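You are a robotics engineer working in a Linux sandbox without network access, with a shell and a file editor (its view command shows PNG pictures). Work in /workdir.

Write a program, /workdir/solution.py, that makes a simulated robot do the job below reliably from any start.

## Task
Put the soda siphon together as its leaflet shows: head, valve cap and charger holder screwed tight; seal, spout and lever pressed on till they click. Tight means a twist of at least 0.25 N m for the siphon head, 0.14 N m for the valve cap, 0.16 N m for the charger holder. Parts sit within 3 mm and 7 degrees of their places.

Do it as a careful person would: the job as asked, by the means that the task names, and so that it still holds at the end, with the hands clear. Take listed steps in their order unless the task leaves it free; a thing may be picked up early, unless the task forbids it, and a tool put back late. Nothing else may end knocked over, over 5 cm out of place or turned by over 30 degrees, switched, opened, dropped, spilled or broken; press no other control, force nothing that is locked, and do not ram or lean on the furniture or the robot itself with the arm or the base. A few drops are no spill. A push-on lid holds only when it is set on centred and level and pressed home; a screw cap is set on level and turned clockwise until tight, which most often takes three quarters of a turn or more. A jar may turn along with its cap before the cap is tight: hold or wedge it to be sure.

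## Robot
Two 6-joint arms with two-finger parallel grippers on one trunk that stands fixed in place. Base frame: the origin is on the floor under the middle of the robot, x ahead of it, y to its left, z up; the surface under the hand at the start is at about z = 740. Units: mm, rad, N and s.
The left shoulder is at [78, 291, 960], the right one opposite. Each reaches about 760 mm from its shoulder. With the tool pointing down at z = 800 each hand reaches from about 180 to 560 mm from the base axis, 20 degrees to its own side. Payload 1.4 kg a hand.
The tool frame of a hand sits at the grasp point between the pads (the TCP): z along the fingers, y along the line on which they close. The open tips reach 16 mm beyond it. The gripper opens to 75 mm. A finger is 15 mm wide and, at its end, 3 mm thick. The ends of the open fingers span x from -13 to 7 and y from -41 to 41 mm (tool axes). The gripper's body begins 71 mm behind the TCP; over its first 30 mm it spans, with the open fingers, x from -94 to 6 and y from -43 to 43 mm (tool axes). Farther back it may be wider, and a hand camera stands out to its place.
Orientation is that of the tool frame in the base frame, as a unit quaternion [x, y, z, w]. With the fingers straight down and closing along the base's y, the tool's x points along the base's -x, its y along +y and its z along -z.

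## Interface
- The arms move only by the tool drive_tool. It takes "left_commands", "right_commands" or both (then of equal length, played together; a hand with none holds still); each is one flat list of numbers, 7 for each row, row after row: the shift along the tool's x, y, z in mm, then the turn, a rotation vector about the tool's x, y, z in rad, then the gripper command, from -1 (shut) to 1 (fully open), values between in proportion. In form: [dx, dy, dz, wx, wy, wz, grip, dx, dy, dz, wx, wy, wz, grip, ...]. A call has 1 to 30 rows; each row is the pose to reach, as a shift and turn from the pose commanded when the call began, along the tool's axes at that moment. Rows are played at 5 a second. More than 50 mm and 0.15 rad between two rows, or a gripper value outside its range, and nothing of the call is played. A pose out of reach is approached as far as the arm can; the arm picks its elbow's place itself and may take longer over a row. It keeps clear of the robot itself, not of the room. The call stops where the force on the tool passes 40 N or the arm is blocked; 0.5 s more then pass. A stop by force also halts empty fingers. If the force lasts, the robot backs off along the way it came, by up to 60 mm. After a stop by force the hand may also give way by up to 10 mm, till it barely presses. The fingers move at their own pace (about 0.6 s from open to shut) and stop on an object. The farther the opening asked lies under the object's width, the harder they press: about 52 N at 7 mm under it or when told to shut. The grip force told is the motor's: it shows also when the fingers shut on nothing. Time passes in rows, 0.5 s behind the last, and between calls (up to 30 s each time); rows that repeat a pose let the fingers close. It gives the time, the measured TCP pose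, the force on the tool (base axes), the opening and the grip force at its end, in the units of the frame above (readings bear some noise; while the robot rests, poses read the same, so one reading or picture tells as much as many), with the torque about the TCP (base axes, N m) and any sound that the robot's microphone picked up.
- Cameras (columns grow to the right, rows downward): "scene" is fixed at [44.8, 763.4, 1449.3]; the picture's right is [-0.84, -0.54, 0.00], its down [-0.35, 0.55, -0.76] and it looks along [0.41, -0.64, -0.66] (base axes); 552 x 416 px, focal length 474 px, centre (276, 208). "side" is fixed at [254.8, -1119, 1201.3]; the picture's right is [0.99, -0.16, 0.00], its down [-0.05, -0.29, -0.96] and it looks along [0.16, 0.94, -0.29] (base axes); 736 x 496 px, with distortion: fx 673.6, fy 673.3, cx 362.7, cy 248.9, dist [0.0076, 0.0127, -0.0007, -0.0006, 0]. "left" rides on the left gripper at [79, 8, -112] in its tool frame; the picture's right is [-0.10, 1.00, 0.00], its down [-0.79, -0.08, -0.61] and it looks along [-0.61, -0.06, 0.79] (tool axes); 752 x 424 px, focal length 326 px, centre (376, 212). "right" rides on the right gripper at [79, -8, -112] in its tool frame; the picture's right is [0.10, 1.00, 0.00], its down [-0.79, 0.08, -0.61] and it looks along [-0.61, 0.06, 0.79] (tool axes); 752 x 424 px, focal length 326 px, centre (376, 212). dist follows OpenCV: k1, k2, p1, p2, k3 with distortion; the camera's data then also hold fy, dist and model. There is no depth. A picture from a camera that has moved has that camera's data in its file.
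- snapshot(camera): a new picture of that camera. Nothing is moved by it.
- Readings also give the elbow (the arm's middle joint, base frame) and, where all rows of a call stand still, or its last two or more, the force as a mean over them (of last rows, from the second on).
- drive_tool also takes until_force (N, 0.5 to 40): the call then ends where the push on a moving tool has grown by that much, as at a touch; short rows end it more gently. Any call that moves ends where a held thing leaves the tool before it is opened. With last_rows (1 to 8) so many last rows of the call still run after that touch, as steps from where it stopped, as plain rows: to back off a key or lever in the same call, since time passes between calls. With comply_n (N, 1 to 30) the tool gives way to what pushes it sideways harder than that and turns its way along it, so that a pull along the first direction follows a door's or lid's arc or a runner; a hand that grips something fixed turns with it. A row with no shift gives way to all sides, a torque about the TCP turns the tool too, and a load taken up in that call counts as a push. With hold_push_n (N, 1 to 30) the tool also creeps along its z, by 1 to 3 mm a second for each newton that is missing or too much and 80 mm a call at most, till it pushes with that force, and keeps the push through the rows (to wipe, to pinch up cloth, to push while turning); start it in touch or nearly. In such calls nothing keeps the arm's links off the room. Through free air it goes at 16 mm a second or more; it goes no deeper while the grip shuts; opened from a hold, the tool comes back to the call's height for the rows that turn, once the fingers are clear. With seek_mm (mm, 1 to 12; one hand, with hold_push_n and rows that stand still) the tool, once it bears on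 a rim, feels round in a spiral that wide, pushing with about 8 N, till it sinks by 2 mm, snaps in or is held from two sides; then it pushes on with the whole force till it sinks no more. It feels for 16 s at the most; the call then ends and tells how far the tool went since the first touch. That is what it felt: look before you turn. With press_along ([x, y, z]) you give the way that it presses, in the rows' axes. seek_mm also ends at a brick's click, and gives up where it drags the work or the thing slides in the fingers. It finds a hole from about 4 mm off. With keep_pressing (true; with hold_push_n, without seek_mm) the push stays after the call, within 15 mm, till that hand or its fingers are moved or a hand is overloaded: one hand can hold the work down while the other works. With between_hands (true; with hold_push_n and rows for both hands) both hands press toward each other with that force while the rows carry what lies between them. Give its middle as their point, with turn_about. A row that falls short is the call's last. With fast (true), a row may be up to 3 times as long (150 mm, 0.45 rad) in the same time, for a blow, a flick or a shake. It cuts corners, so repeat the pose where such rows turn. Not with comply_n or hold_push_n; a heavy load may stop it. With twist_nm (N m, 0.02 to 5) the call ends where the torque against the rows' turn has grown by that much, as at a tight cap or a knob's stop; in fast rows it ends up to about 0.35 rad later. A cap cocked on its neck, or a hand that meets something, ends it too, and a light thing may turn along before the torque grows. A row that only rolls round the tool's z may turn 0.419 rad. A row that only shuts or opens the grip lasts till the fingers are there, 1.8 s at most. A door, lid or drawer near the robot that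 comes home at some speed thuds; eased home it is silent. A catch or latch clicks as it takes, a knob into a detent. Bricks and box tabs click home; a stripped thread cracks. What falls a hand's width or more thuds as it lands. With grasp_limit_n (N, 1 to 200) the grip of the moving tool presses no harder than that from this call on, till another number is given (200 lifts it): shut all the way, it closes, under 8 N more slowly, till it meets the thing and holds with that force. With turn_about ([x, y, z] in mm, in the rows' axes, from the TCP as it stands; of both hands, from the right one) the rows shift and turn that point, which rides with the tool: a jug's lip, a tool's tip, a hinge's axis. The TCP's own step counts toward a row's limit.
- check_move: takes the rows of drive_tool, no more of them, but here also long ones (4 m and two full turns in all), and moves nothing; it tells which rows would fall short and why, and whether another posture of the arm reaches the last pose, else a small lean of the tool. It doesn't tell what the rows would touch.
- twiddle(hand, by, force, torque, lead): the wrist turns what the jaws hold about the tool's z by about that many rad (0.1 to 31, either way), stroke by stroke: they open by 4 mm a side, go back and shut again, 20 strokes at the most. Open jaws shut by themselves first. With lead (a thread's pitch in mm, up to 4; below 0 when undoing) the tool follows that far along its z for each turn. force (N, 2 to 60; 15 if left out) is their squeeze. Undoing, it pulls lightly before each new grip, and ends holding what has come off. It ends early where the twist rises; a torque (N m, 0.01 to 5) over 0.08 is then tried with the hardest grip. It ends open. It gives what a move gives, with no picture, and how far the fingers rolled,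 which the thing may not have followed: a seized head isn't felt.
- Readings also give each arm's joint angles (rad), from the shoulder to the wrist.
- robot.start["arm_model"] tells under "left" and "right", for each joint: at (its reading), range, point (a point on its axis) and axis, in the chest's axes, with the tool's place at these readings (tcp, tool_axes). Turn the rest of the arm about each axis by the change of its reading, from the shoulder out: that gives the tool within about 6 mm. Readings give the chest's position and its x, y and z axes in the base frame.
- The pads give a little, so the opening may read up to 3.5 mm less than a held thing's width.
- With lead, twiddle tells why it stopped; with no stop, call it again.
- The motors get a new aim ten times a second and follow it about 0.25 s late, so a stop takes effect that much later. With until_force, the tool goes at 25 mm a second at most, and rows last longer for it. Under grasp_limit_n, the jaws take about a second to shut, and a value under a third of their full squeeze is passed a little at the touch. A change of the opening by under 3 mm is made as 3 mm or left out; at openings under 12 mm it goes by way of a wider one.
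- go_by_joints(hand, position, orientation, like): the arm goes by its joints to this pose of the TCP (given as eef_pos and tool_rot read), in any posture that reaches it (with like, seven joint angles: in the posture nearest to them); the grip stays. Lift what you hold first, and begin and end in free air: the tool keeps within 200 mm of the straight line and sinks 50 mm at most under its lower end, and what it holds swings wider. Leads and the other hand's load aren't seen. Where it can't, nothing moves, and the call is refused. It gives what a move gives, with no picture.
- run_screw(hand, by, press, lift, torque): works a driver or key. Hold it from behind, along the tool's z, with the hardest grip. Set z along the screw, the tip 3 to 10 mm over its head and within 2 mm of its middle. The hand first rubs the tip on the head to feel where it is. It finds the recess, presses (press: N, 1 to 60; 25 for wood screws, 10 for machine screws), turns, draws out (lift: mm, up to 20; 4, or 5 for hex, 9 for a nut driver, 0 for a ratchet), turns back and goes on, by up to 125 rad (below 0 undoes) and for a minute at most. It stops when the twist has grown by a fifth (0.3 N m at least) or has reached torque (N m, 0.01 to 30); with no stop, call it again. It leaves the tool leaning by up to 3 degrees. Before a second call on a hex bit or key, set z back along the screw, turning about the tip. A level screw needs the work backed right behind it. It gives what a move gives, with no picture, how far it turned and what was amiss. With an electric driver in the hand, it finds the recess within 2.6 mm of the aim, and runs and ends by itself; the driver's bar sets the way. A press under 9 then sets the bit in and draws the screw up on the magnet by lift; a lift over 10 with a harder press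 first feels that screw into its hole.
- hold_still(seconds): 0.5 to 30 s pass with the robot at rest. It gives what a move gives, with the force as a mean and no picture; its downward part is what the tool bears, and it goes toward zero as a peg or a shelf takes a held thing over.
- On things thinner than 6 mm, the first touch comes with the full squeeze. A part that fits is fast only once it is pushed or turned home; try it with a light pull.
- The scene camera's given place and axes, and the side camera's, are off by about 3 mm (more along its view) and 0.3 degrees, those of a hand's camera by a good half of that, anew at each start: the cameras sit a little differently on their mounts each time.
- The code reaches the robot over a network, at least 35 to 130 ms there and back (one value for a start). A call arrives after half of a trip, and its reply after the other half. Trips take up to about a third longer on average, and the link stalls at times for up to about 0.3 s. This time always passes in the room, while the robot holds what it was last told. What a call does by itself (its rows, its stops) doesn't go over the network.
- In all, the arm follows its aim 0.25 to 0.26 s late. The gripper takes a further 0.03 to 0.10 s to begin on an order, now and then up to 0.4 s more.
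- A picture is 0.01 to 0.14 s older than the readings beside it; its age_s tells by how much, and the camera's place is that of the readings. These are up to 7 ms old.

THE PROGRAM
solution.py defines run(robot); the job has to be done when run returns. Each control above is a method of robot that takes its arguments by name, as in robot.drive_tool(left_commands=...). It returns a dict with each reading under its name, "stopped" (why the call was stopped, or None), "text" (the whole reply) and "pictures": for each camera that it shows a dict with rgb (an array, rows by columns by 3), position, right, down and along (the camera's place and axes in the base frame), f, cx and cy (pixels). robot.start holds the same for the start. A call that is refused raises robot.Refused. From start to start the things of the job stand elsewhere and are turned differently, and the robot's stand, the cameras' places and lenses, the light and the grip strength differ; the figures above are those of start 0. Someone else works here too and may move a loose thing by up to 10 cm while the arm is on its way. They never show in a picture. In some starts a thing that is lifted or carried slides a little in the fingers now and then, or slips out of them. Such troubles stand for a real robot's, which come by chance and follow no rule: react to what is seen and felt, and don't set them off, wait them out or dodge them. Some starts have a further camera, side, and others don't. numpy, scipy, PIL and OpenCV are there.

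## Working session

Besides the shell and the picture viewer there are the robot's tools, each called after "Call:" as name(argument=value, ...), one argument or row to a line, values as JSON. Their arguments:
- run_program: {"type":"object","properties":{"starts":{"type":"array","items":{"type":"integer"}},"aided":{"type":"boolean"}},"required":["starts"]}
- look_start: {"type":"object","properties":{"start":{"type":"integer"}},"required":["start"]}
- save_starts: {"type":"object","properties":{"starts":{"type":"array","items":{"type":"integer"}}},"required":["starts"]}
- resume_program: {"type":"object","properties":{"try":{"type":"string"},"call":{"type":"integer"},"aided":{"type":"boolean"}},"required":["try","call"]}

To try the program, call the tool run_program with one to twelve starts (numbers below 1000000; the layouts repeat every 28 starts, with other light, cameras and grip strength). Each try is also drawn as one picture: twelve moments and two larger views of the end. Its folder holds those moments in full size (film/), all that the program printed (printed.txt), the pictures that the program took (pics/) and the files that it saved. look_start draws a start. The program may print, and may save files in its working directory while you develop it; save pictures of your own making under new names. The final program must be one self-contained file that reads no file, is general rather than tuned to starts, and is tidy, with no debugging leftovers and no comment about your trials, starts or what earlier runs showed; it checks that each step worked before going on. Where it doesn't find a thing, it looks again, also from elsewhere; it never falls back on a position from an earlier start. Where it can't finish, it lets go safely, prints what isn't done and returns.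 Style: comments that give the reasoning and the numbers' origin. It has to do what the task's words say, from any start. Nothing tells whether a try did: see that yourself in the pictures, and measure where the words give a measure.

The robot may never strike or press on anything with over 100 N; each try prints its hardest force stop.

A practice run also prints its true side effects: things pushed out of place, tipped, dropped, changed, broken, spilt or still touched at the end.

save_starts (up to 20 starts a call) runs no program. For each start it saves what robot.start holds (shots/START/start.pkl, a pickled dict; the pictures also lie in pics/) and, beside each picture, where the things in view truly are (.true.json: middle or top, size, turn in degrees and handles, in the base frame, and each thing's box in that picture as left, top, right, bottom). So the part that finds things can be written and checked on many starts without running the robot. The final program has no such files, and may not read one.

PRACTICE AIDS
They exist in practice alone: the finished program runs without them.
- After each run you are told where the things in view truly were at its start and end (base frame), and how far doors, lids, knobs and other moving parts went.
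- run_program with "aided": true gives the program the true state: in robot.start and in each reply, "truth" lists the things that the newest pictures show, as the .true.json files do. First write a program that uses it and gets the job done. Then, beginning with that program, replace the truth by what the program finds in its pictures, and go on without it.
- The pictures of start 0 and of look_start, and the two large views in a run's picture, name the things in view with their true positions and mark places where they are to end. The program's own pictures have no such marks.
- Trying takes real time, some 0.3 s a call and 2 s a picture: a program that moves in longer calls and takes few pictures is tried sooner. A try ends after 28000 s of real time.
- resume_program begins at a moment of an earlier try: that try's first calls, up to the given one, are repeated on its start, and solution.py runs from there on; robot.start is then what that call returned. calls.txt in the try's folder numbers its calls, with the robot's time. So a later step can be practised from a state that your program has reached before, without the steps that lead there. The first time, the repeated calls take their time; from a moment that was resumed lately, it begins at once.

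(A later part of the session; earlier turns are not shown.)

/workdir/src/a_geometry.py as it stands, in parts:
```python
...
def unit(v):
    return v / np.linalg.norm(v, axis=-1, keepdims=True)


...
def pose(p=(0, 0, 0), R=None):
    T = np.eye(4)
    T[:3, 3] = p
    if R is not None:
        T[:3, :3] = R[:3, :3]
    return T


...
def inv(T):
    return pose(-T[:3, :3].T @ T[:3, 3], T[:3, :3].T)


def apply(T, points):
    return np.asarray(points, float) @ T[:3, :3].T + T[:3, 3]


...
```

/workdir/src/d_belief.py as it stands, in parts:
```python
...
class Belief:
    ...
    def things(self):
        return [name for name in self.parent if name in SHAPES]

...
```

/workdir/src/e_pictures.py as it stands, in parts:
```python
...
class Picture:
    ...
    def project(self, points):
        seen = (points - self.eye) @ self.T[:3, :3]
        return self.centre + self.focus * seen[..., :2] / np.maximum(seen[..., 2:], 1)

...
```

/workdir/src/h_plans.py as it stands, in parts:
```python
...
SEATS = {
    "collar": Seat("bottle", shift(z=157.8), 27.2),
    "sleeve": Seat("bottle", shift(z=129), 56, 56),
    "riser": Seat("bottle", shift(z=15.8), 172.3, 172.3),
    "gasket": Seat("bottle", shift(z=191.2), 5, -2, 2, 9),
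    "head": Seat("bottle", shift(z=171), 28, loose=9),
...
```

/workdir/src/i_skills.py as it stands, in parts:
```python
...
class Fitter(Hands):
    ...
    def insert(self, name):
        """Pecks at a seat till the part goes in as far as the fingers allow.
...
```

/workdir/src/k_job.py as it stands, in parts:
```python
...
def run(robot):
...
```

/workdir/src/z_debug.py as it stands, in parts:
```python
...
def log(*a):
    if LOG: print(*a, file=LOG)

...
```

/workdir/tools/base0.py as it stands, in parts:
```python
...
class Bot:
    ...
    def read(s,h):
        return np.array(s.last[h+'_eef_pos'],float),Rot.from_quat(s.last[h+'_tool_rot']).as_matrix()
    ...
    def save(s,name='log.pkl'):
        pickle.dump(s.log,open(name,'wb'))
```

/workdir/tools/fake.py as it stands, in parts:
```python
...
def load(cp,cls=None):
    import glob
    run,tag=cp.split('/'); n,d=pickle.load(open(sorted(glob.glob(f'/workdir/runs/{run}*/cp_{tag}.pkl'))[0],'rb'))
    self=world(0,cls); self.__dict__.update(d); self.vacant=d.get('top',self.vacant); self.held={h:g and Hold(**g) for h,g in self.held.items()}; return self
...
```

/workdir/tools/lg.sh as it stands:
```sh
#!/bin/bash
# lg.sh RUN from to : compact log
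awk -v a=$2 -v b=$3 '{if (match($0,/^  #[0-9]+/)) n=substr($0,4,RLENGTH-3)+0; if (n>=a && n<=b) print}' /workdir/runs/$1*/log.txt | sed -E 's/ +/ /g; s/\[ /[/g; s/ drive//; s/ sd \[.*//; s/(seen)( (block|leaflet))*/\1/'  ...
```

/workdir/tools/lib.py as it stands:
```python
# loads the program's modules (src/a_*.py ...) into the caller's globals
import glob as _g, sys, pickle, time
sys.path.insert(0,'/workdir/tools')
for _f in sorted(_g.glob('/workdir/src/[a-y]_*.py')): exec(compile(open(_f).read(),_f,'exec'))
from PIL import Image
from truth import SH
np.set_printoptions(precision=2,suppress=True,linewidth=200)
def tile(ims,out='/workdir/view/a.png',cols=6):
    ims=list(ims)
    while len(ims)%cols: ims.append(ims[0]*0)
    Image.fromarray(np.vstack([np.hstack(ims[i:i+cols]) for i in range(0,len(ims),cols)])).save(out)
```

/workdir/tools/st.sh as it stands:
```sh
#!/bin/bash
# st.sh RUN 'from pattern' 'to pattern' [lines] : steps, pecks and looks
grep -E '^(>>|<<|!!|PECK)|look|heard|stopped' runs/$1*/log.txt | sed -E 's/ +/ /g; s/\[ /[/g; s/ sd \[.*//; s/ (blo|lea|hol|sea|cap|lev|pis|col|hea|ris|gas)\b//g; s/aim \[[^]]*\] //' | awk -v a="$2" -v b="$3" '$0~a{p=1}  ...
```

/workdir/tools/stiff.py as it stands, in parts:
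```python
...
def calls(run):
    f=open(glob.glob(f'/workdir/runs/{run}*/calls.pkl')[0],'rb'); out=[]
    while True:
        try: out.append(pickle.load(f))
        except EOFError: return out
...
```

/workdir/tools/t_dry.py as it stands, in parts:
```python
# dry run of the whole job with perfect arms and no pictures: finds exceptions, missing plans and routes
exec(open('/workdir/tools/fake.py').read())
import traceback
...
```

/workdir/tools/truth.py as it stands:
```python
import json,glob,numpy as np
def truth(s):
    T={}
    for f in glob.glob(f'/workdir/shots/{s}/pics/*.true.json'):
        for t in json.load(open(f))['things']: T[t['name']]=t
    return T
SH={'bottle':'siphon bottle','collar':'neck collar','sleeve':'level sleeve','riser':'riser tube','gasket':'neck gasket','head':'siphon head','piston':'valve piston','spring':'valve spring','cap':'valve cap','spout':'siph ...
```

```bash
cd /workdir; export OPENBLAS_NUM_THREADS=1; ls runs/048_start2943 | grep cp_ | tail -8; tools/st.sh 048_start2943 'mount holder' 'XXX' 14 150; cat tools/fake.py | head -70
```

```text
cp_67_mount_collar.pkl
cp_772_mount_piston.pkl
cp_798_insert_piston.pkl
cp_823_mount_spring.pkl
cp_847_insert_spring.pkl
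cp_886_mount_cap.pkl
cp_909_insert_cap.pkl
cp_940_screw_cap.pkl
>> mount holder
>> orient holder
!! mount there is no way to take the holder
>> back_off
>> recover
>> seek holder
>> inspect holder
 #1390 look r seen 
 #1392 look r seen 
>> mount holder
>> orient holder
!! mount there is no way to take the holder
>> back_off
>> recover
# a kinematic stand-in for planning tests: perfect arms, things where the truth says
exec(open('/workdir/tools/lib.py').read())
from truth import truth
def world(s,cls=None):
    class F(cls or Job):
        def is_table(self,spot,r): return True
    self=F.__new__(F); Sight.__init__(self); self.grip=dict.fromkeys(SIDE,OPEN); self.floor=TABLE; self.held=dict.fromkeys(SIDE); self.album=[]; self.setbacks=0; self.chance=np.random.default_rng(0); self.clicked=False; self.seated=set(); self.presumed=set(); self.set_on=set(); self.done=[]; self.strayed=set()
    for h in SIDE: T=aimed(h,*PARKED); self.note(h,T,joints(h,T))
    t=truth(s); self.vacant=PLACES[...,0]>200
    for m in list(SH)+['block','leaflet']:
        tt=t.get(SH.get(m,{'block':'draining block'}.get(m,m)))
        if not tt: continue
        x,y=tt['centre'][:2]; a=tt['yaw']; tilt=RESTS[m][0]
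        if m=='leaflet': self.add(m,None,shift(x,y,TABLE)@turn('z',a+90)@shift(x=-67),np.zeros((6,6))); continue
        if m=='spout': tilt,a=-92,a+177
        if m=='lever': tilt=-90
        if m in('sleeve','charger') and tt['tilt']>45: tilt=RESTS[m][1]
        self.add(m,None,resting(m,tilt,x,y,a),np.zeros((6,6)))
    return self
def load(cp,cls=None):
    import glob
    run,tag=cp.split('/'); n,d=pickle.load(open(sorted(glob.glob(f'/workdir/runs/{run}*/cp_{tag}.pkl'))[0],'rb'))
    self=world(0,cls); self.__dict__.update(d); self.vacant=d.get('top',self.vacant); self.held={h:g and Hold(**g) for h,g in self.held.items()}; return self
def why(w,name):
    rooms,kinds=w.rooms(),families(name)
    here,seat=OnTable(w,rooms,name,w.pose(name),kinds),OnSeat(w,rooms,name,w.seat(name),kinds)
    print(name,len(kinds),'families')
    for r,h in enumerate(SIDE):
        for k,f in enumerate(kinds):
            if np.isfinite(here.rough[r,k]+seat.rough[r,k]): print(h,k,f.hold.frame[:3,3],'lean',round(angle(f.poses[0][:3,2],-UP)),'c',round(f.cost,1),'low',seat.low[seat.starts[k]].round(1),'rough',here.rough[r,k].round(1),seat.rough[r,k].round(1),'best',round(here.best(h,k)[0],1),round(seat.best(h,k)[0],1))
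def replies(run):
    import glob
    f=open(glob.glob(f'/workdir/runs/{run}*/calls.pkl')[0],'rb'); out={}
    try:
        while True: n,k,kw,r=pickle.load(f); out[n]=r
    except EOFError: return out
def picture(w,run,n):
    "the picture of call n, developed by the belief w"
    import glob
    d=glob.glob(f'/workdir/runs/{run}*')[0]; R=replies(run); w.take(R[max(k for k in R if k<n)]); hand=pickle.load(open(f'{d}/o{n:04d}.pkl','rb'))[0]
    return w.develop(hand,dict(rgb=np.array(Image.open(f'{d}/r{n:04d}.png').convert('RGB')),f=326.2,cx=376,cy=212))
def draw(w,pic,names=None,k=1):
    w.recall(pic); im=cv2.resize(pic.rgb,None,fx=k,fy=k,interpolation=cv2.INTER_CUBIC)
    for m in names or w.things():
        for u in Outline(pic,SHAPES[m],w.pose(m),w.bodies(m)).uv*k+(k-1)/2: cv2.circle(im,(int(u[0]*16),int(u[1]*16)),10,(255,0,255),-1,cv2.LINE_AA,4)
    return im[::-1,::-1]
def verbose(w):
    m0=w.match
    def match(p,name,slack=0.):
        f,H=m0(p,name,slack); print('  match',p.hand,name,slack,'n',len(f.outline),'shown %.2f edges %.2f col %.2f off2 %.1f'%(f.outline.shown,f.edges,f.colour,f.off@f.off),f.good,gap(w.pose(name),f.T)*(1,1,1,57,57,57)); return f,H
    w.match=match
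def staged(s,upto,spot=None):
    "layout s with the bottle moved and all parts before upto fitted"
    w=world(s); r=w.rooms(); k=families('bottle'); here=OnTable(w,r,'bottle',w.pose('bottle'),k)
    for spot in [spot] if spot else itertools.islice(w.free_spots('bottle'),4):
        if transfer(here,OnTable(w,r,'bottle',shift(*spot,TABLE),k)): w.local['bottle']=shift(*spot,TABLE); break
    for m in SEATS:
        if m==upto: break
        w.add(m,SEATS[m].parent,SEATS[m].T,np.zeros((6,6))); w.seated.add(m); w.done.append(m)
    return w
```

```bash
cd /workdir; tools/st.sh 048_start2945 'mount seal' 'XXX' 75 150
```

```text
>> mount seal
>> orient seal
>> pick seal
 #1209 look l seen SEAL 
 #1212 look l seen SEAL 
 #1222 look l seen SEAL | seal rel [-15.82 -185.39 -184.54 -1.18 1.15]
>> carry seal
>> watch left 24.349102814960588
>> insert seal
 #1230 look l seen HEAD SEAL | seal rel [-0.55 3.62 21.1 -0.73 0.77]
 #1231 look r seen HEAD SEAL | seal rel [-0.61 3.55 20.73 3.56 -2.84]
 #1234 look l seen HEAD SEAL | seal rel [0.34 0.32 15.98 1.69 -0.98]
 #1235 look r seen HEAD SEAL | seal rel [0.48 0.1 15.73 1.62 -0.88]
PECK seal True from [0.97 -0.46 12.19 0.28 0.2 ] to [-0.9 1.16 2.38 0.53 0.24]
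 #1245 look l seen HEAD SEAL | seal rel [-0.42 -0.37 2.05 -2.23 5.38]
 #1246 look r seen HEAD SEAL | seal rel [-1.24 0.79 3.14 -1.61 4.57]
>> release seal
>> sits seal
 #1249 look l seen HEAD SEAL 
 #1250 look r seen HEAD | MISSED SEAL
 #1251 look l seen HEAD SEAL 
 #1252 look r seen HEAD SEAL 
 #1258 look l seen HEAD SEAL 
 #1262 look l seen HEAD SEAL 
<< sits False False
!! release the seal doesn't sit as it should
!! mount the seal doesn't sit as it should
>> back_off
>> recover
>> mount seal
>> sits seal
 #1266 look l seen HEAD SEAL 
 #1270 look l seen HEAD SEAL 
<< sits False False
>> orient seal
>> pick seal
 #1274 look l seen HEAD SEAL 
 #1277 look l seen HEAD SEAL 
 #1284 look l seen SEAL | seal rel [1.88 -0.09 20.07 -2.6 3.32]
>> carry seal
>> watch left 26.415507256516207
>> insert seal
 #1290 look l seen HEAD SEAL | seal rel [-3.23 -1.18 26.23 -5.99 0.93]
 #1291 look r seen HEAD SEAL | seal rel [-1.32 -1.55 24.61 -7.8 0.51]
 #1292 2207.6 drive l n15 [-2.65 1.89 5.88 0.01 0.14 -0. -1. ] -> [371.1, 149.8, 993.6] F [-2.7, 0.8, -1.0] M [-0.05, 0.02, -0.03] w 0.0 28.8 ['stoppe
!! insert the left arm was stopped
!! mount the left arm was stopped
>> back_off
>> recover
>> seek seal
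>> inspect seal
 #1302 look l seen 
 #1306 look l seen 
>> survey
 #1310 look l seen 
 #1312 look l seen 
 #1315 look l seen 
 #1318 look r seen 
 #1320 look r seen 
 #1322 look r seen 
 #1324 look r seen 
 #1327 look r seen 
 #1330 look r seen 
!! seek the seal is nowhere to be seen
!! recover the seal is nowhere to be seen
>> back_off
>> recover
>> seek bottle
>> inspect bottle
 #1334 look l seen 
 #1337 look l seen 
 #1334 look l seen HEAD 
 #1337 look l seen HEAD BOTTLE 
>> seek seal
>> inspect seal
```

```bash
cd /workdir; export OPENBLAS_NUM_THREADS=1; rm -f view/a.png; python tools/zm.py seal 70 048_start2945:1234,1235,1245,1246,1249,1250,1258,1262,1277,1290,1291,1302 -d; tools/lg.sh 048_start2945 1232 1248 175
```

```text
 #1232 2078.2 l n9 [-0.71 -2.02 2.02 -0. -0.08 -0. -1. ] -> [365.9, 155.3, 992.4] F [2.0, -1.9, -0.5] M [0.06, -0.01, 0.0] w 17.4 7.1 
 #1233 2079.6 l n4 [-0.22 -0.57 4.25 -0. -0.01 -0. -1. ] -> [367.2, 153.8, 990.2] F [2.6, -0.7, 1.4] M [0.05, 0.02, 0.02] w 17.4 7.1 
 #1234 look l seen HEAD col hol SEAL cap lev | seal rel [0.34 0.32 15.98 1.69 -0.98]
 #1235 look r seen HEAD SEAL cap | seal rel [0.48 0.1 15.73 1.62 -0.88]
 #1236 2083.1 l n6 [1.74 -0.44 1.95 -0. -0.03 0. -1. ] -> [367.3, 153.6, 986.4] F [3.0, -1.9, 1.9] M [0.07, -0.03, 0.0] w 17.4 7.3 
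 #1237 2084.1 l n2 [1.01 -0.19 1.19 0. 0. 0. -1. ] -> [366.5, 154.4, 984.3] F [4.0, -1.6, 0.9] M [0.06, 0.0, 0.0] w 17.4 7.5 
 #1238 2085.0 l n2 [0.58 -0.14 1.38 0. 0. 0. -1. ] -> [365.9, 153.8, 983.7] F [3.3, -0.8, 2.9] M [0.04, 0.08, 0.0] w 17.4 6.8 
 #1239 2086.0 l n2 [0.61 0.23 1.37 0. 0. 0. -1. ] -> [365.5, 154.6, 982.3] F [1.7, -0.8, 3.9] M [0.02, 0.05, -0.01] w 17.4 7.4 
 #1240 2087.0 l n2 [0.2 0.09 1.55 0. 0. 0. -1. ] -> [365.5, 154.5, 981.9] F [0.7, -0.3, 3.3] M [0.02, 0.04, -0.02] w 17.4 7.6 
 #1241 2088.0 l n2 [0.6 -0.02 1.37 0. 0. 0. -1. ] -> [365.6, 154.4, 981.1] F [-0.3, 0.9, 5.6] M [-0.06, 0.09, -0.02] w 17.7 7.7 
 #1242 2089.0 l n2 [0.6 -0.02 1.38 0. 0. 0. -1. ] -> [365.2, 155.7, 978.5] F [0.2, 0.5, 4.8] M [0.02, 0.07, 0.05] w 17.7 5.4 
 #1243 2090.1 l n3 [-0.27 -0.1 1.75 0. 0. 0. -1. ] -> [365.1, 155.3, 978.0] F [-0.7, -0.5, 6.2] M [0.05, 0.03, 0.01] w 17.7 5.3 
 #1244 2091.1 l n2 [0.59 -0.01 1.38 0. 0. 0. -1. ] -> [365.6, 155.2, 976.5] F [-0.9, 0.8, 5.1] M [0.02, 0.06, 0.06] w 17.7 5.4 
PECK seal True aim [0. 0.] from [0.97 -0.46 12.19 0.28 0.2 ] to [-0.9 1.16 2.38 0.53 0.24]
 #1245 look l seen HEAD col hol SEAL lev | seal rel [-0.42 -0.37 2.05 -2.23 5.38]
 #1246 look r seen HEAD SEAL cap | seal rel [-1.24 0.79 3.14 -1.61 4.57]
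>> release seal
 #1247 2094.2 l n3 [0. 0. 0. 0. 0. 0. -0.12] -> [367.0, 153.6, 975.3] F [-0.5, 0.7, 0.0] M [0.04, 0.07, 0.01] w 32.8 0.0 
 #1248 2095.6 l n4 [0.86 1.17 -35.13 0. 0. -0. -0.12] -> [358.8, 164.8, 1004.3] F [2.0, -1.5, 0.3] M [0.0, -0.01, 0.02] w 32.8 0.0 
>> sits seal
```

View /workdir/view/a.png

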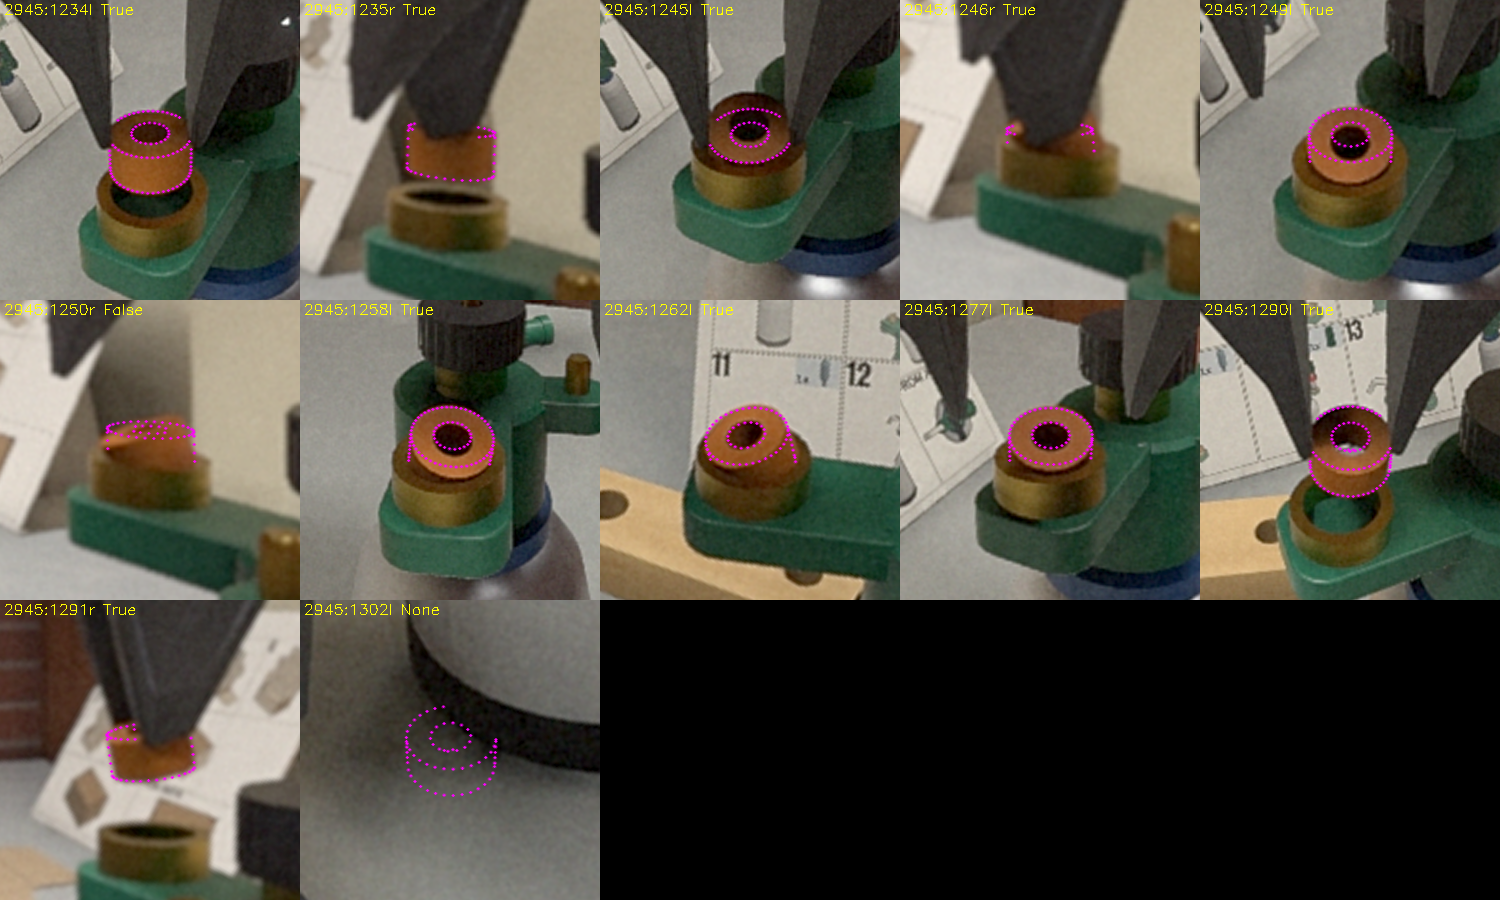

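```bash
cd /workdir; for r in runs/04[6-8]_*; do echo ${r:5} $(grep -E "^PECK seal|^!! (insert|release|press) .*seal" $r/log.txt | sed -E 's/PECK seal (T|F)[a-z]+ .*to \[ *[-0-9.]+ +[-0-9.]+ +([-0-9.]+).*/\1\2/; s/!! [a-z]+ the seal /[/' | tr '\n' ' ' | cut -c1-330); done; tools/st.sh 048_start2949 'mount seal' 'mount charger' 60 130 | grep -v ">>"
```

```text
046_start2895
046_start2896
046_start2897
046_start2898
046_start2899
046_start2900
046_start2901
046_start2902 T3.36
046_start2903 F12.49 F9.15 T5.58
046_start2904
047_start2923 F8.46 T5.55
047_start2924 F8.39 F8.12 T4.6
047_start2925 F7.06 F7.66 F7.12 F6.45 T3.56
047_start2926
047_start2927
047_start2928
047_start2929 T4.84
047_start2932 F6.1 F9.29 T6.79
047_start2933 T4.63
047_start2934 T4.12
048_start2940 F9.33 F8.47 F8.08 F9.29 T4.16 [has turned in the fingers [has turned in the fingers T5.16
048_start2942 F8.27 F9.44 F11.13 F9.5 F8.61 F8.03 T2.91
048_start2943 T6.76
048_start2944 F9.23 F8.6 F8.84 F6.51 F8.77 F9.38 F6.74 F7.64 F7.28 F8.44 F9.56 F8.83 F9.13 F8.45 F9.7 F9.6 [doesn't go in F8.19 F7.75 F12.5 F8.04 F7.88 F10.09 F8.54 F8.02 F7.88 F8.93 F9.01 F8.47 F7.97 F8.79 F8.3 F9.27 [doesn't go in T6.37
048_start2945 T2.38 [doesn't sit as it should
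048_start2946
048_start2947 T3.82
048_start2948 T1.93
048_start2949 F7.26 [has turned in the fingers [has turned in the fingers T5.4 [doesn't sit as it should T4.26
048_start2950 T4.16
 #1010 look l seen SEAL 
 #1013 look l seen SEAL 
 #1017 look l seen SEAL | seal rel [202.7 387.2 -187.34 -0.94 -1.16]
 #1023 look l seen HEAD | MISSED SEAL | seal rel [-1.86 0.34 22.87 0.44 -0.37]
 #1024 look r seen HEAD SEAL | seal rel [-2.46 3.39 23.81 1.21 -2.01]
 #1023 look l seen HEAD SEAL | seal rel [-3.34 3.67 22.3 6.49 -11.73]
 #1024 look r seen HEAD SEAL | seal rel [-4.13 1.93 24.22 1.91 -1.7 ]
 #1027 look l seen SEAL | MISSED HEAD | seal rel [2.05 0.34 11.88 -0.6 -0.8 ]
 #1028 look r seen HEAD SEAL | seal rel [2.07 0.71 11.86 -1.07 -0.78]
PECK seal False from [1.72 -0.89 15.02 -0.74 -0.27] to [0.44 -0.53 7.26 -0.81 -0.1 ]
 #1037 look l seen HEAD | MISSED SEAL | seal rel [0.68 -0.86 8.13 -0.84 -0.14]
 #1038 look r seen HEAD | seal rel [0.62 -0.73 8.18 -0.85 -0.14]
 #1037 look l seen HEAD SEAL | seal rel [-0.17 2.71 7.13 4.7 -17.08]
 #1038 look r seen HEAD | seal rel [-0.24 2.73 7.13 4.68 -17.08]
!! insert the seal has turned in the fingers
!! mount the seal has turned in the fingers
 #1045 look l seen HEAD | MISSED SEAL | seal rel [-0.08 0.81 22.81 0.22 -0.36]
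 #1046 look r seen HEAD SEAL | seal rel [-0.23 -1.12 25.03 1.93 9.43]
 #1045 look l seen HEAD SEAL | seal rel [-0.57 -1.67 25.37 4.02 14.83]
 #1046 look r seen HEAD SEAL | seal rel [-0.95 -2.33 25.29 3.72 14.55]
!! insert the seal has turned in the fingers
!! mount the seal has turned in the fingers
 #1052 look l seen SEAL | seal rel [108.42 216.16 -184.43 0.88 -0.26]
 #1057 look l seen SEAL 
 #1065 look r seen SEAL 
 #1068 look r seen SEAL 
 #1072 look r seen SEAL | seal rel [112.79 214.36 -188.02 -1.08 -0.23]
 #1078 look r seen HEAD SEAL | seal rel [-2.14 -0.88 23.11 1.03 0.39]
 #1079 look l seen HEAD SEAL | seal rel [-2.56 -1.37 24.06 0.34 1.35]
 #1082 look r seen HEAD SEAL | seal rel [-0.67 -1.46 13.54 0.99 -0.56]
 #1083 look l seen HEAD SEAL | seal rel [-0.36 -1.48 13.27 1.13 -0.01]
PECK seal True from [-0.15 0.62 12.56 0.35 -0.4 ] to [-0.03 -0.47 5.4 0.1 -0.43]
 #1091 look r seen HEAD SEAL | seal rel [1.24 0.42 6. -2.66 -1.85]
 #1092 look l seen HEAD | seal rel [1.15 0.4 6.09 -2.63 -1.86]
 #1095 look r seen HEAD SEAL 
 #1096 look l seen HEAD SEAL 
 #1097 look r seen HEAD SEAL 
```

```bash
cd /workdir; export OPENBLAS_NUM_THREADS=1; python - <<'E'
import re
L=open('runs/048_start2944/log.txt').read().split('\n')
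i=[k for k,l in enumerate(L) if l.startswith('>> insert seal')][0]
out=[]
for l in L[i:i+420]:
    if l.startswith('PECK'): out.append(re.sub(' +',' ',l)[10:125])
    elif 'look' in l and 'seal rel' in l: out.append('   '+l.split()[0]+l.split()[2]+' '+('MISS ' if 'MISSED' in l else '')+re.sub(' +',' ',l.split('seal rel')[1].split('sd')[0]))
    elif l.startswith('>> watch'): out.append('watch')
print('\n'.join(out[:52]))
E
```

```text
   #1648r  [ 2.55 0.91 24.13 -4.78 0.23] 
   #1649l  [ 2.73 0.91 23.5 -6.03 0.41] 
   #1652r  [ 0.07 0.36 15.89 -0.09 0.6 ] 
   #1653l  [ 0.16 0.43 16.21 -0.24 0.88] 
False aim [0. 0.] from [ 0.01 0.27 11.19 -0.29 0.6 ] to [ 0.54 -0.64 9.23 -0.82 0.36]
   #1661r  [ 0.54 0.67 13.49 0.5 0.44] 
   #1662l  [ 0.53 0.68 13.49 0.36 0.52] 
False aim [-0.21 0.19] from [-1.4 -0.98 12.41 0.26 0.57] to [0.21 0. 8.6 0.16 0.2 ]
   #1671r  [ 0.14 0.34 12.48 1.27 0.13] 
   #1672l  [ 0.22 0.37 12.32 0.83 0.19] 
False aim [ 0.03 -0.39] from [-1.51 -0.87 12.18 -0.05 0.21] to [-0.27 -1.03 8.84 -0.29 0.25]
watch
   #1683r  [ 0.48 0.17 15.61 -0.26 0.71] 
   #1684l  [ 0.57 0.16 16.26 -0.5 0.77] 
False aim [0.3 0.38] from [ 0.52 -0.92 14.3 -0.34 0.95] to [ 1.94 -0.53 6.51 -1.42 1.55]
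   #1695r  [-0.73 0.88 10. 0.36 0.1 ] 
   #1696l  [-0.55 0.87 9.59 -0.93 0.36] 
False aim [-0.55 -0.1 ] from [-1.19 0.66 13.42 -0.41 -0.03] to [-0.52 -0.81 8.77 -0.27 -0.17]
   #1706r  [-0.3 1.4 14.6 0.83 0.09] 
   #1707l  [-0.19 1.42 15.29 0.61 0.11] 
False aim [ 0.53 -0.34] from [-1.59 -1.15 11.5 0.33 0.43] to [ 0.32 -0.77 9.38 -0.23 0.57]
   #1715r  [ 1.09 0.74 14.35 0.03 0.25] 
   #1716l  [ 1.12 0.66 14.22 -0.1 0.2 ] 
False aim [-0.18 0.66] from [-0.8 -1.31 11.19 0.03 0.3 ] to [ 0.95 -0.44 6.74 -0.83 0.73]
watch
   #1728r  [-2.33 -0.46 14.26 -0.09 0.23] 
   #1729l  [-2.42 -0.52 13.54 0.02 0.45] 
False aim [-0.34 -0.66] from [-1.18 -0.92 12.3 -0.15 0.31] to [ 0.97 -1.43 7.64 -1.45 0.42]
   #1739r  [ 0.48 0.73 14.98 0.84 -0.27] 
   #1740l  [ 0.95 -0.38 15.64 -4.25 5.98] 
False aim [0.74 0.27] from [ 0.24 -1.64 11.65 -0.27 0.99] to [ 1.5 -0.34 7.28 -0.64 0.97]
   #1749r  [ 0.04 2.27 11.25 3.43 -2.38] 
   #1750l  [ 0.21 2.29 12.44 3.47 -2.86] 
False aim [-0.78 0.32] from [-2.37 0.29 13.8 0.74 -0.58] to [ 1.12 -0.44 8.44 -0.22 -0.02]
   #1760r  [-0.95 0.38 12.19 2.6 -1.19] 
   #1761l  [-0.91 0.41 12.54 2.57 -1.33] 
False aim [ 0.37 -0.8 ] from [-0.24 -1.11 13.37 0.18 0.5 ] to [ 0.67 -1.76 9.56 -0.62 0.69]
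watch
   #1772r  [-1.23 0.09 15.32 0.27 0.26] 
   #1773l  [-1.27 0.15 15.05 0.66 -0.21] 
False aim [0.28 0.89] from [-0.48 2.01 13.06 -0.02 0.13] to [ 0.73 0.46 8.83 -0.47 0.3 ]
   #1781r  [-0.91 -1.22 13.62 -0.45 0.73] 
   #1782l  [-0.97 -1.15 13.26 0.02 0.24] 
False aim [-0.84 -0.48] from [-2.05 -0.78 13.52 -0.16 -0.06] to [-0.36 -1.3 9.13 -0.54 -0. ]
   #1791r  [-0.35 0.6 13.89 -0.98 0.45] 
   #1792l  [-0.38 0.72 14.06 -0.86 0.09] 
False aim [ 0.99 -0.22] from [ 1.18 -0.6 14.2 -0.25 0.48] to [ 1.84 -0.01 8.45 -0.36 1.02]
   #1802r  [ 0.06 1.61 11.9 -0.14 0.22] 
   #1803l  [-0.02 1.73 11.64 0.29 -0.16] 
False aim [-0.6 0.86] from [-2.28 1.49 12.49 0.11 0.09] to [-0.58 0.78 9.7 -0.25 0.08]
watch
   #1816r  [-0.81 -0.89 15.12 -0.85 0.6 ] 
```

```bash
cd /workdir; export OPENBLAS_NUM_THREADS=1; tools/lg.sh 048_start2944 1650 1682 165 | grep -v look; rm -f view/a.png; python tools/zm.py seal 60 048_start2944:1652,1653,1661,1662,1683,1684,1695,1696,1728,1729 -d
```

```text
 #1650 2685.0 r n11 [-2.09 0.9 3.22 -0.04 -0.09 -0.02 -1. ] -> [389.3, -12.5, 998.1] F [0.5, 0.9, 0.0] M [-0.05, -0.04, 0.01] w 17.7 6.3 
 #1651 2686.2 r n3 [-2.22 0.15 4.36 0. -0. 0. -1. ] -> [390.4, -12.7, 995.1] F [-0.5, 0.5, 1.7] M [-0.06, -0.04, 0.0] w 17.7 6.5 
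 #1654 2689.3 r n3 [-1.29 0.84 2.23 0.01 -0. 0.01 -1. ] -> [390.1, -12.9, 990.2] F [1.2, 4.7, 0.3] M [-0.03, -0.02, -0.01] w 17.7 6.1 
 #1655 2690.3 r n2 [-0.68 0.2 1.33 0. 0. 0. -1. ] -> [389.7, -13.3, 989.0] F [1.7, 4.6, 1.3] M [-0.06, 0.01, -0.04] w 17.7 6.0 
 #1656 2691.2 r n2 [-0.63 -0.05 1.38 0. 0. 0. -1. ] -> [390.0, -13.5, 988.6] F [1.3, 5.6, 4.3] M [-0.09, 0.08, -0.05] w 17.7 6.1 
 #1657 2692.2 r n2 [-0.73 0.09 1.31 0. 0. 0. -1. ] -> [390.2, -13.7, 988.5] F [1.5, 6.0, 3.2] M [-0.02, 0.06, -0.08] w 17.7 5.7 
 #1658 2693.2 r n2 [-0.73 0.09 1.31 0. 0. 0. -1. ] -> [390.3, -13.9, 988.3] F [0.9, 4.0, 5.0] M [-0.01, 0.07, -0.01] w 17.7 6.4 
PECK seal False aim [0. 0.] from [0.01 0.27 11.19 -0.29 0.6 ] to [0.54 -0.64 9.23 -0.82 0.36]
 #1659 2694.6 r n4 [1.97 -0.26 -3.47 0. 0. 0. -1. ] -> [390.2, -13.0, 989.6] F [-3.5, -5.1, -2.7] M [0.05, -0.09, -0.04] w 17.7 6.5 
 #1660 2695.8 r n3 [1.36 0.03 -3.29 -0. -0. -0. -1. ] -> [390.9, -12.8, 992.8] F [-2.4, -3.7, 0.0] M [0.01, -0.05, 0.0] w 17.7 6.3 
 #1663 2698.9 r n4 [-0.63 1.03 -0.5 0.01 0.01 0.01 -1. ] -> [388.9, -14.4, 991.7] F [2.1, 4.5, 1.0] M [-0.05, -0.05, 0.01] w 17.7 6.4 
 #1664 2700.2 r n3 [-0.54 -0.61 1.47 0. 0. 0. -1. ] -> [388.8, -13.7, 991.0] F [1.7, 2.4, 0.9] M [-0.06, 0.01, 0.03] w 17.7 5.8 
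 #1665 2701.4 r n3 [-0.38 -0.33 1.54 0. 0. 0. -1. ] -> [389.2, -13.5, 990.0] F [-0.2, 2.6, 0.9] M [-0.08, -0.05, -0.02] w 17.7 6.0 
 #1666 2702.3 r n2 [-0.49 -0.18 1.46 0. 0. 0. -1. ] -> [389.9, -13.8, 989.2] F [0.2, 0.7, 1.1] M [-0.06, -0.02, -0.01] w 17.7 5.9 
 #1667 2703.3 r n2 [-0.73 0.1 1.3 0. 0. 0. -1. ] -> [390.3, -13.4, 988.2] F [0.2, 0.4, 1.8] M [-0.06, 0.12, -0.02] w 17.7 5.9 
 #1668 2704.3 r n2 [-0.73 0.11 1.3 0. 0. 0. -1. ] -> [390.4, -13.5, 988.0] F [-1.0, -0.4, 3.3] M [-0.03, 0.1, 0.0] w 17.7 6.1 
PECK seal False aim [-0.21 0.19] from [-1.4 -0.98 12.41 0.26 0.57] to [0.21 0. 8.6 0.16 0.2 ]
 #1669 2705.7 r n4 [1.95 -0.29 -3.48 0. 0. 0. -1. ] -> [390.0, -13.0, 989.3] F [-0.7, -2.3, -2.3] M [-0.03, -0.06, 0.01] w 17.7 6.6 
 #1670 2706.9 r n3 [2.31 0.56 -3.47 0. 0.01 0. -1. ] -> [389.9, -12.4, 992.0] F [1.5, 2.1, -1.4] M [0.02, 0.02, -0.01] w 17.7 6.1 
 #1673 2710.2 r n4 [0.23 1.01 -1.32 0.01 0.02 0. -1. ] -> [387.7, -13.6, 991.8] F [3.3, 4.1, 0.9] M [-0.02, 0.06, 0.04] w 17.7 6.1 
 #1674 2711.4 r n3 [-0.32 -0.38 1.59 0. 0. 0. -1. ] -> [387.8, -13.1, 991.6] F [1.2, 1.7, 1.4] M [0.0, 0.08, 0.01] w 17.7 6.1 
 #1675 2712.6 r n3 [-0.25 -0.14 1.61 0. 0. 0. -1. ] -> [388.8, -14.1, 990.9] F [2.4, 2.4, 0.8] M [-0.01, 0.05, 0.0] w 17.7 6.2 
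 #1676 2713.6 r n2 [-0.75 0.13 1.29 0. 0. 0. -1. ] -> [388.4, -13.7, 989.6] F [-0.3, 1.3, 1.3] M [-0.03, 0.09, 0.06] w 17.7 6.0 
 #1677 2714.6 r n2 [-0.75 0.13 1.29 0. 0. 0. -1. ] -> [388.9, -13.8, 988.7] F [0.7, 2.1, 1.1] M [0.01, 0.11, 0.02] w 17.7 5.8 
 #1678 2715.5 r n2 [-0.75 0.13 1.29 0. 0. 0. -1. ] -> [388.8, -13.7, 988.5] F [-0.2, 1.7, 2.2] M [-0.01, 0.11, 0.01] w 17.7 6.5 
PECK seal False aim [0.03 -0.39] from [-1.51 -0.87 12.18 -0.05 0.21] to [-0.27 -1.03 8.84 -0.29 0.25]
 #1679 2716.9 r n4 [2.02 -0.33 -3.43 0. 0. 0. -1. ] -> [389.2, -13.8, 989.6] F [-1.6, -1.1, -1.1] M [0.02, 0.0, -0.02] w 17.7 5.7 
 #1680 2718.3 r n4 [4.19 -1.65 -8.52 -0. 0. -0. -1. ] -> [389.9, -13.1, 999.5] F [-0.9, -3.3, -1.6] M [0.02, -0.04, -0.01] w 17.7 6.6 
>> watch right 19.697742691514918 True
 #1681 2723.4 l n20 [-61.06 -80.98 22.7 -0.19 0.29 -1.27 1. ] -> [476.4, 11.1, 968.7] F [4.5, 0.9, 0.1] M [0.04, -0.02, -0.04] w 74.8 0.1 
 #1682 2724.8 r n4 [-3.98 0.28 4.62 -0. -0. -0. -1. ] -> [389.1, -11.9, 995.2] F [-1.5, -3.8, -2.0] M [0.02, 0.01, 0.02] w 17.7 5.6 
```

View /workdir/view/a.png

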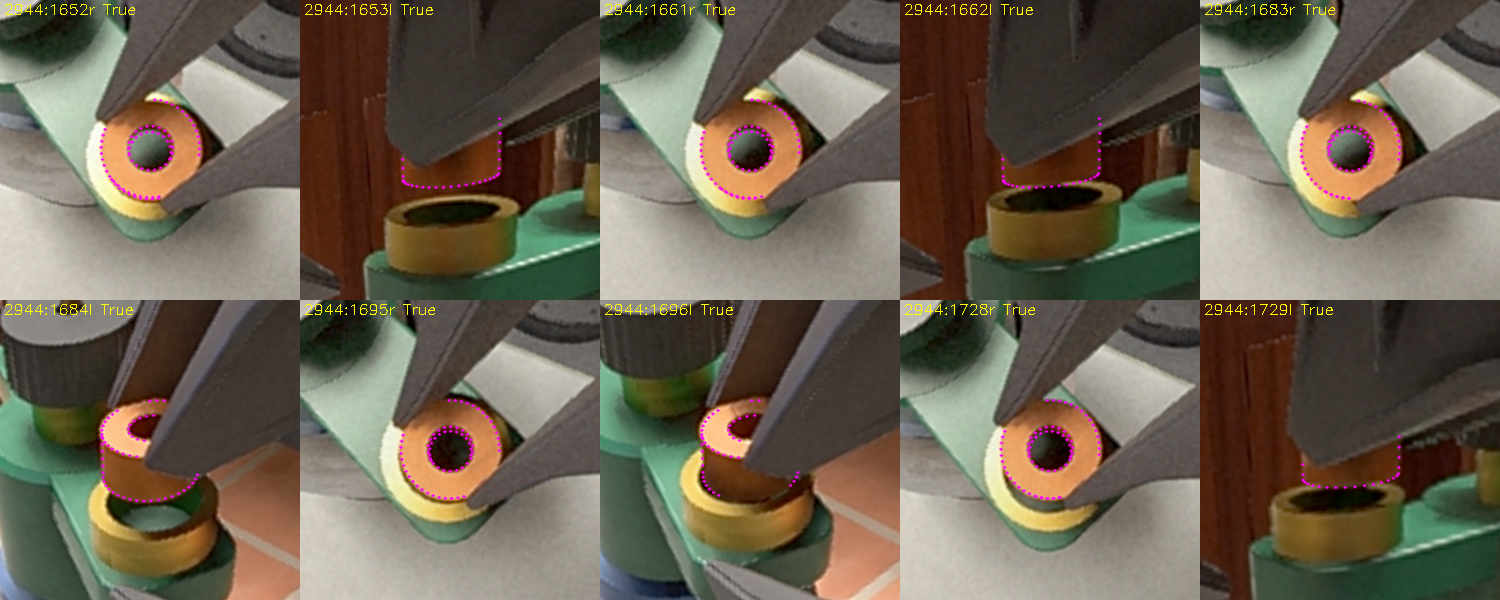

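```bash
cd /workdir; export OPENBLAS_NUM_THREADS=1; cat > /tmp/oval.py <<'E'
exec(open('/workdir/tools/fake.py').read())
import glob
def rect(run,n,name,z,half=16,k=12):
    d=glob.glob(f'/workdir/runs/{run}*')[0]; hand,T,things,hands,*_=pickle.load(open(f'{d}/o{n:04d}.pkl','rb'))
    rgb=np.array(Image.open(f'{d}/r{n:04d}.png').convert('RGB')); p=Picture(dict(rgb=rgb,f=326.2,cx=376,cy=212),T)
    P=things[name]; H=hands[hand][0]; y=unit(H[:3,1]-(H[:3,1]@P[:3,2])*P[:3,2]); x=np.cross(y,P[:3,2])
    g=np.mgrid[-half:half:1/k,-half:half:1/k]; pts=apply(P,(0,0,z))+g[0][...,None]*x+g[1][...,None]*y
    uv=p.project(pts).astype(np.float32); im=cv2.remap(rgb,uv[...,0],uv[...,1],cv2.INTER_CUBIC)
    for r in (9.5,4.3): 
        for a in range(0,360,10): cv2.circle(im,(int((half+r*np.cos(np.radians(a)))*k),int((half+r*np.sin(np.radians(a)))*k)),1,(0,0,255),-1)
    cv2.putText(im,f'{run[-4:]} {n} w{hands[hand][1]}',(5,15),0,.5,(255,255,0)); return im
L=open('/workdir/runs/048_start2944/log.txt').read().split('\n'); i=[k for k,l in enumerate(L) if l.startswith('>> pick seal')]
print([[l.split()[0] for l in L[j:j+14] if 'look' in l] for j in i])
ims=[rect('048_start2944',int(n),'seal',9.7) for n in sys.argv[1:]]
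Image.fromarray(np.hstack(ims)).save('/workdir/view/a.png')
E
rm -f view/a.png; python /tmp/oval.py 1652 1661 1695 1728
```

```text
[['#1632'], ['#2036', '#2038', '#2042']]
```

View /workdir/view/a.png

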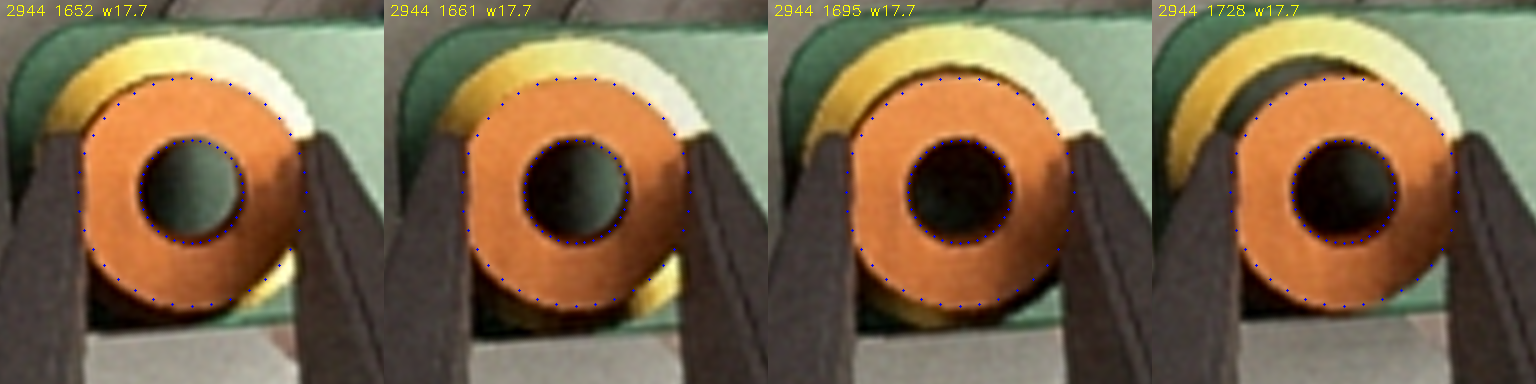

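```bash
cd /workdir; export OPENBLAS_NUM_THREADS=1; cat > tools/peckstat.py <<'E'
# per-step lateral offsets of every peck, rebuilt from the readings
exec(open('/workdir/tools/fake.py').read())
import glob,re
def pecks(pats):
  out=[]
  for d in sorted(sum([glob.glob(f'/workdir/runs/{p}*') for p in pats],[])):
    run=d.split('/')[-1]; f=open(d+'/calls.pkl','rb'); C={}
    try:
        while True: n,k,kw,r=pickle.load(f); C[n]=(kw,r)
    except EOFError: pass
    L=open(d+'/log.txt').read().split('\n'); count=0
    for i,l in enumerate(L):
        if l.startswith('>> insert'): count=0
        if not l.startswith('PECK'): continue
        name,ok=l.split()[1:3]; v=[np.array(x.split(),float) for x in re.findall(r'\[([^]]*)\]',l)]
        j=i-1; ns=[]
        while 'drive' in L[j]: ns.insert(0,int(L[j].split()[0][1:])); j-=1
        nl=int(L[j].split()[0][1:]); o=pickle.load(open(f'{d}/o{nl:04d}.pkl','rb'))
        hand='left' if 'left_commands' in C[ns[0]][0] else 'right'
        R=lambda n:pose(C[n][1][hand+'_eef_pos'],Rotation.from_quat(C[n][1][hand+'_tool_rot']).as_matrix())
        loc=(inv(o[3][hand][0])@o[2][name])[:3,3]; P=np.array([apply(R(n),loc) for n in ns]); P+=v[2][:3]-P[-1]
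        out.append(dict(run=run,name=name,ok=ok=='True',aim=v[0],P=P,ns=ns,k=count,hand=hand,C=[C[n] for n in ns],loc=loc)); count+=1
  return out
if __name__=='__main__' or True:
    D=pecks(sys.argv[1:]); pickle.dump(D,open('/tmp/pecks.pkl','wb'))
    for name in SEATS:
        E=[p for p in D if p['name']==name and p['P'][0,2]>SEATS[name].entry+1]
        e=np.array([p['P'][np.argmin(np.abs(p['P'][:,2]-SEATS[name].entry-.5)),:2] for p in E]); aim=np.array([p['aim'] for p in E]); ok=np.array([p['P'][-1,2]<SEATS[name].entry-2.8 or p['ok'] for p in E]); r=np.linalg.norm(e,axis=1)
        print(f"{name:8} n {len(E):3} in {ok.mean():.2f} first {np.mean([o for o,p in zip(ok,E) if p['k']==0]):.2f} land sd {(e-aim).std():.2f} | P(in) by r:",*[f'{a}-{b}: {ok[(r>=a)&(r<b)].sum()}/{((r>=a)&(r<b)).sum()}' for a,b in ((0,.4),(.4,.7),(.7,1),(1,1.5),(1.5,9))])
    for run in sorted({p['run'] for p in D}):
        E=[p for p in D if p['run']==run and p['name']!='riser' and p['P'][0,2]>SEATS[p['name']].entry+1]
        f=lambda h:np.sqrt(np.mean([(p['P'][np.argmin(np.abs(p['P'][:,2]-SEATS[p['name']].entry-h)),:2]-p['aim'])**2 for p in E]))
        print(run[-4:],len(E),*[f'{f(h):.2f}' for h in (9,2,.5)],end=' | ')
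E
python tools/peckstat.py 047 048
```

```text
collar   n  32 in 0.66 first 0.63 land sd 0.62 | P(in) by r: 0-0.4: 4/4 0.4-0.7: 8/14 0.7-1: 5/7 1-1.5: 3/4 1.5-9: 1/3
sleeve   n  30 in 0.67 first 0.63 land sd 0.81 | P(in) by r: 0-0.4: 3/5 0.4-0.7: 4/6 0.7-1: 3/4 1-1.5: 5/9 1.5-9: 5/6
riser    n  53 in 0.70 first 0.95 land sd 1.91 | P(in) by r: 0-0.4: 1/1 0.4-0.7: 2/3 0.7-1: 1/1 1-1.5: 7/8 1.5-9: 26/40
gasket   n  21 in 0.71 first 0.79 land sd 0.45 | P(in) by r: 0-0.4: 5/7 0.4-0.7: 5/8 0.7-1: 4/4 1-1.5: 1/2 1.5-9: 0/0
head     n  40 in 0.88 first 1.00 land sd 0.86 | P(in) by r: 0-0.4: 2/2 0.4-0.7: 13/14 0.7-1: 6/6 1-1.5: 8/8 1.5-9: 6/10
piston   n  20 in 0.95 first 0.95 land sd 0.50 | P(in) by r: 0-0.4: 2/2 0.4-0.7: 11/11 0.7-1: 5/5 1-1.5: 0/1 1.5-9: 1/1
spring   n  19 in 1.00 first 1.00 land sd 0.57 | P(in) by r: 0-0.4: 4/4 0.4-0.7: 4/4 0.7-1: 8/8 1-1.5: 3/3 1.5-9: 0/0
cap      n  27 in 0.59 first 0.57 land sd 0.72 | P(in) by r: 0-0.4: 2/4 0.4-0.7: 9/12 0.7-1: 2/4 1-1.5: 2/5 1.5-9: 1/2
spout    n  37 in 0.54 first 0.56 land sd 0.41 | P(in) by r: 0-0.4: 7/13 0.4-0.7: 6/10 0.7-1: 4/8 1-1.5: 3/5 1.5-9: 0/1
seal     n  68 in 0.31 first 0.62 land sd 0.50 | P(in) by r: 0-0.4: 6/11 0.4-0.7: 8/17 0.7-1: 4/15 1-1.5: 2/17 1.5-9: 1/8
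charger  n  24 in 0.62 first 0.67 land sd 0.81 | P(in) by r: 0-0.4: 6/8 0.4-0.7: 4/6 0.7-1: 3/4 1-1.5: 2/4 1.5-9: 0/2
holder   n  14 in 1.00 first 1.00 land sd 0.98 | P(in) by r: 0-0.4: 2/2 0.4-0.7: 4/4 0.7-1: 1/1 1-1.5: 3/3 1.5-9: 4/4
lever    n  35 in 0.46 first 0.64 land sd 0.35 | P(in) by r: 0-0.4: 7/11 0.4-0.7: 4/12 0.7-1: 4/8 1-1.5: 1/3 1.5-9: 0/1
2923 28 0.73 0.63 0.50 | 2924 16 0.77 0.81 0.74 | 2925 21 0.70 0.96 0.78 | 2926 10 1.00 0.92 0.71 | 2927 6 0.72 0.53 0.49 | 2928 8 0.62 0.78 0.88 | 2929 18 0.72 0.58 0.58 | 2932 14 0.90 0.76 0.71 | 2933 20 0.69 0.63 0.53 | 2934 22 1.05 1.05 0.68 | 2940 26 0.71 0.70 0.82 | 2942 18 0.57 0.69 0.62 | 2943 23 0.82 0.60 0.49 | 2944 51 0.93 0.80 0.67 | 2945 12 0.67 0.71 0.65 | 2947 17 0.39 0.42 0.52 | 2948 13 0.45 0.42 0.30 | 2949 27 0.87 0.73 0.74 | 2950 17 0.71 0.61 0.56 | 
```

```bash
cd /workdir; export OPENBLAS_NUM_THREADS=1; cat > /tmp/ps2.py <<'E'
exec(open('/workdir/tools/fake.py').read())
D=pickle.load(open('/tmp/pecks.pkl','rb'))
rows=[]
for p in D:
    if p['name']=='riser': continue
    e=p['P'][:,:2]-p['aim']; z=p['P'][:,2]-SEATS[p['name']].entry
    s0=next((k for k in range(len(z)) if len(p['C'][k][0][p['hand']+'_commands'])<=21 and np.abs(p['C'][k][0][p['hand']+'_commands'][-4:-1]).max()==0),None)
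    if s0 is None: continue
    for k in range(max(s0,1),len(z)):
        if z[k]>0.3 and z[k-1]<12: rows.append((k-s0,*e[k-1],*e[k],z[k-1],z[k],p['k']>0))
R=np.array(rows)
for again in (0,1):
  for k in range(5):
    S=R[(R[:,0]==k)&(R[:,-1]==again)]
    if len(S)<5: continue
    a,b=S[:,1:3].ravel(),S[:,3:5].ravel(); rho=a@b/(a@a); print('again',again,'step',k,len(S),'before %.2f after %.2f rho %.2f resid %.2f z %.1f %.1f'%(a.std(),b.std(),rho,(b-rho*a).std(),S[:,5].mean(),S[:,6].mean()))
E
python /tmp/ps2.py
```

```text
again 0 step 0 204 before 0.66 after 0.55 rho 0.41 resid 0.48 z 3.9 2.6
again 0 step 1 164 before 0.53 after 0.56 rho 0.53 resid 0.49 z 2.8 1.4
again 0 step 2 53 before 0.68 after 0.57 rho 0.63 resid 0.39 z 2.0 1.0
again 0 step 3 12 before 0.55 after 0.58 rho 0.68 resid 0.45 z 1.5 0.9
again 1 step 0 158 before 0.90 after 0.80 rho 0.63 resid 0.58 z 3.9 3.0
again 1 step 1 138 before 0.79 after 0.70 rho 0.59 resid 0.55 z 3.2 2.0
again 1 step 2 84 before 0.65 after 0.67 rho 0.66 resid 0.52 z 2.4 1.3
again 1 step 3 27 before 0.64 after 0.57 rho 0.62 resid 0.43 z 2.0 1.1
again 1 step 4 5 before 0.77 after 1.62 rho 1.25 resid 1.35 z 1.3 1.0
```

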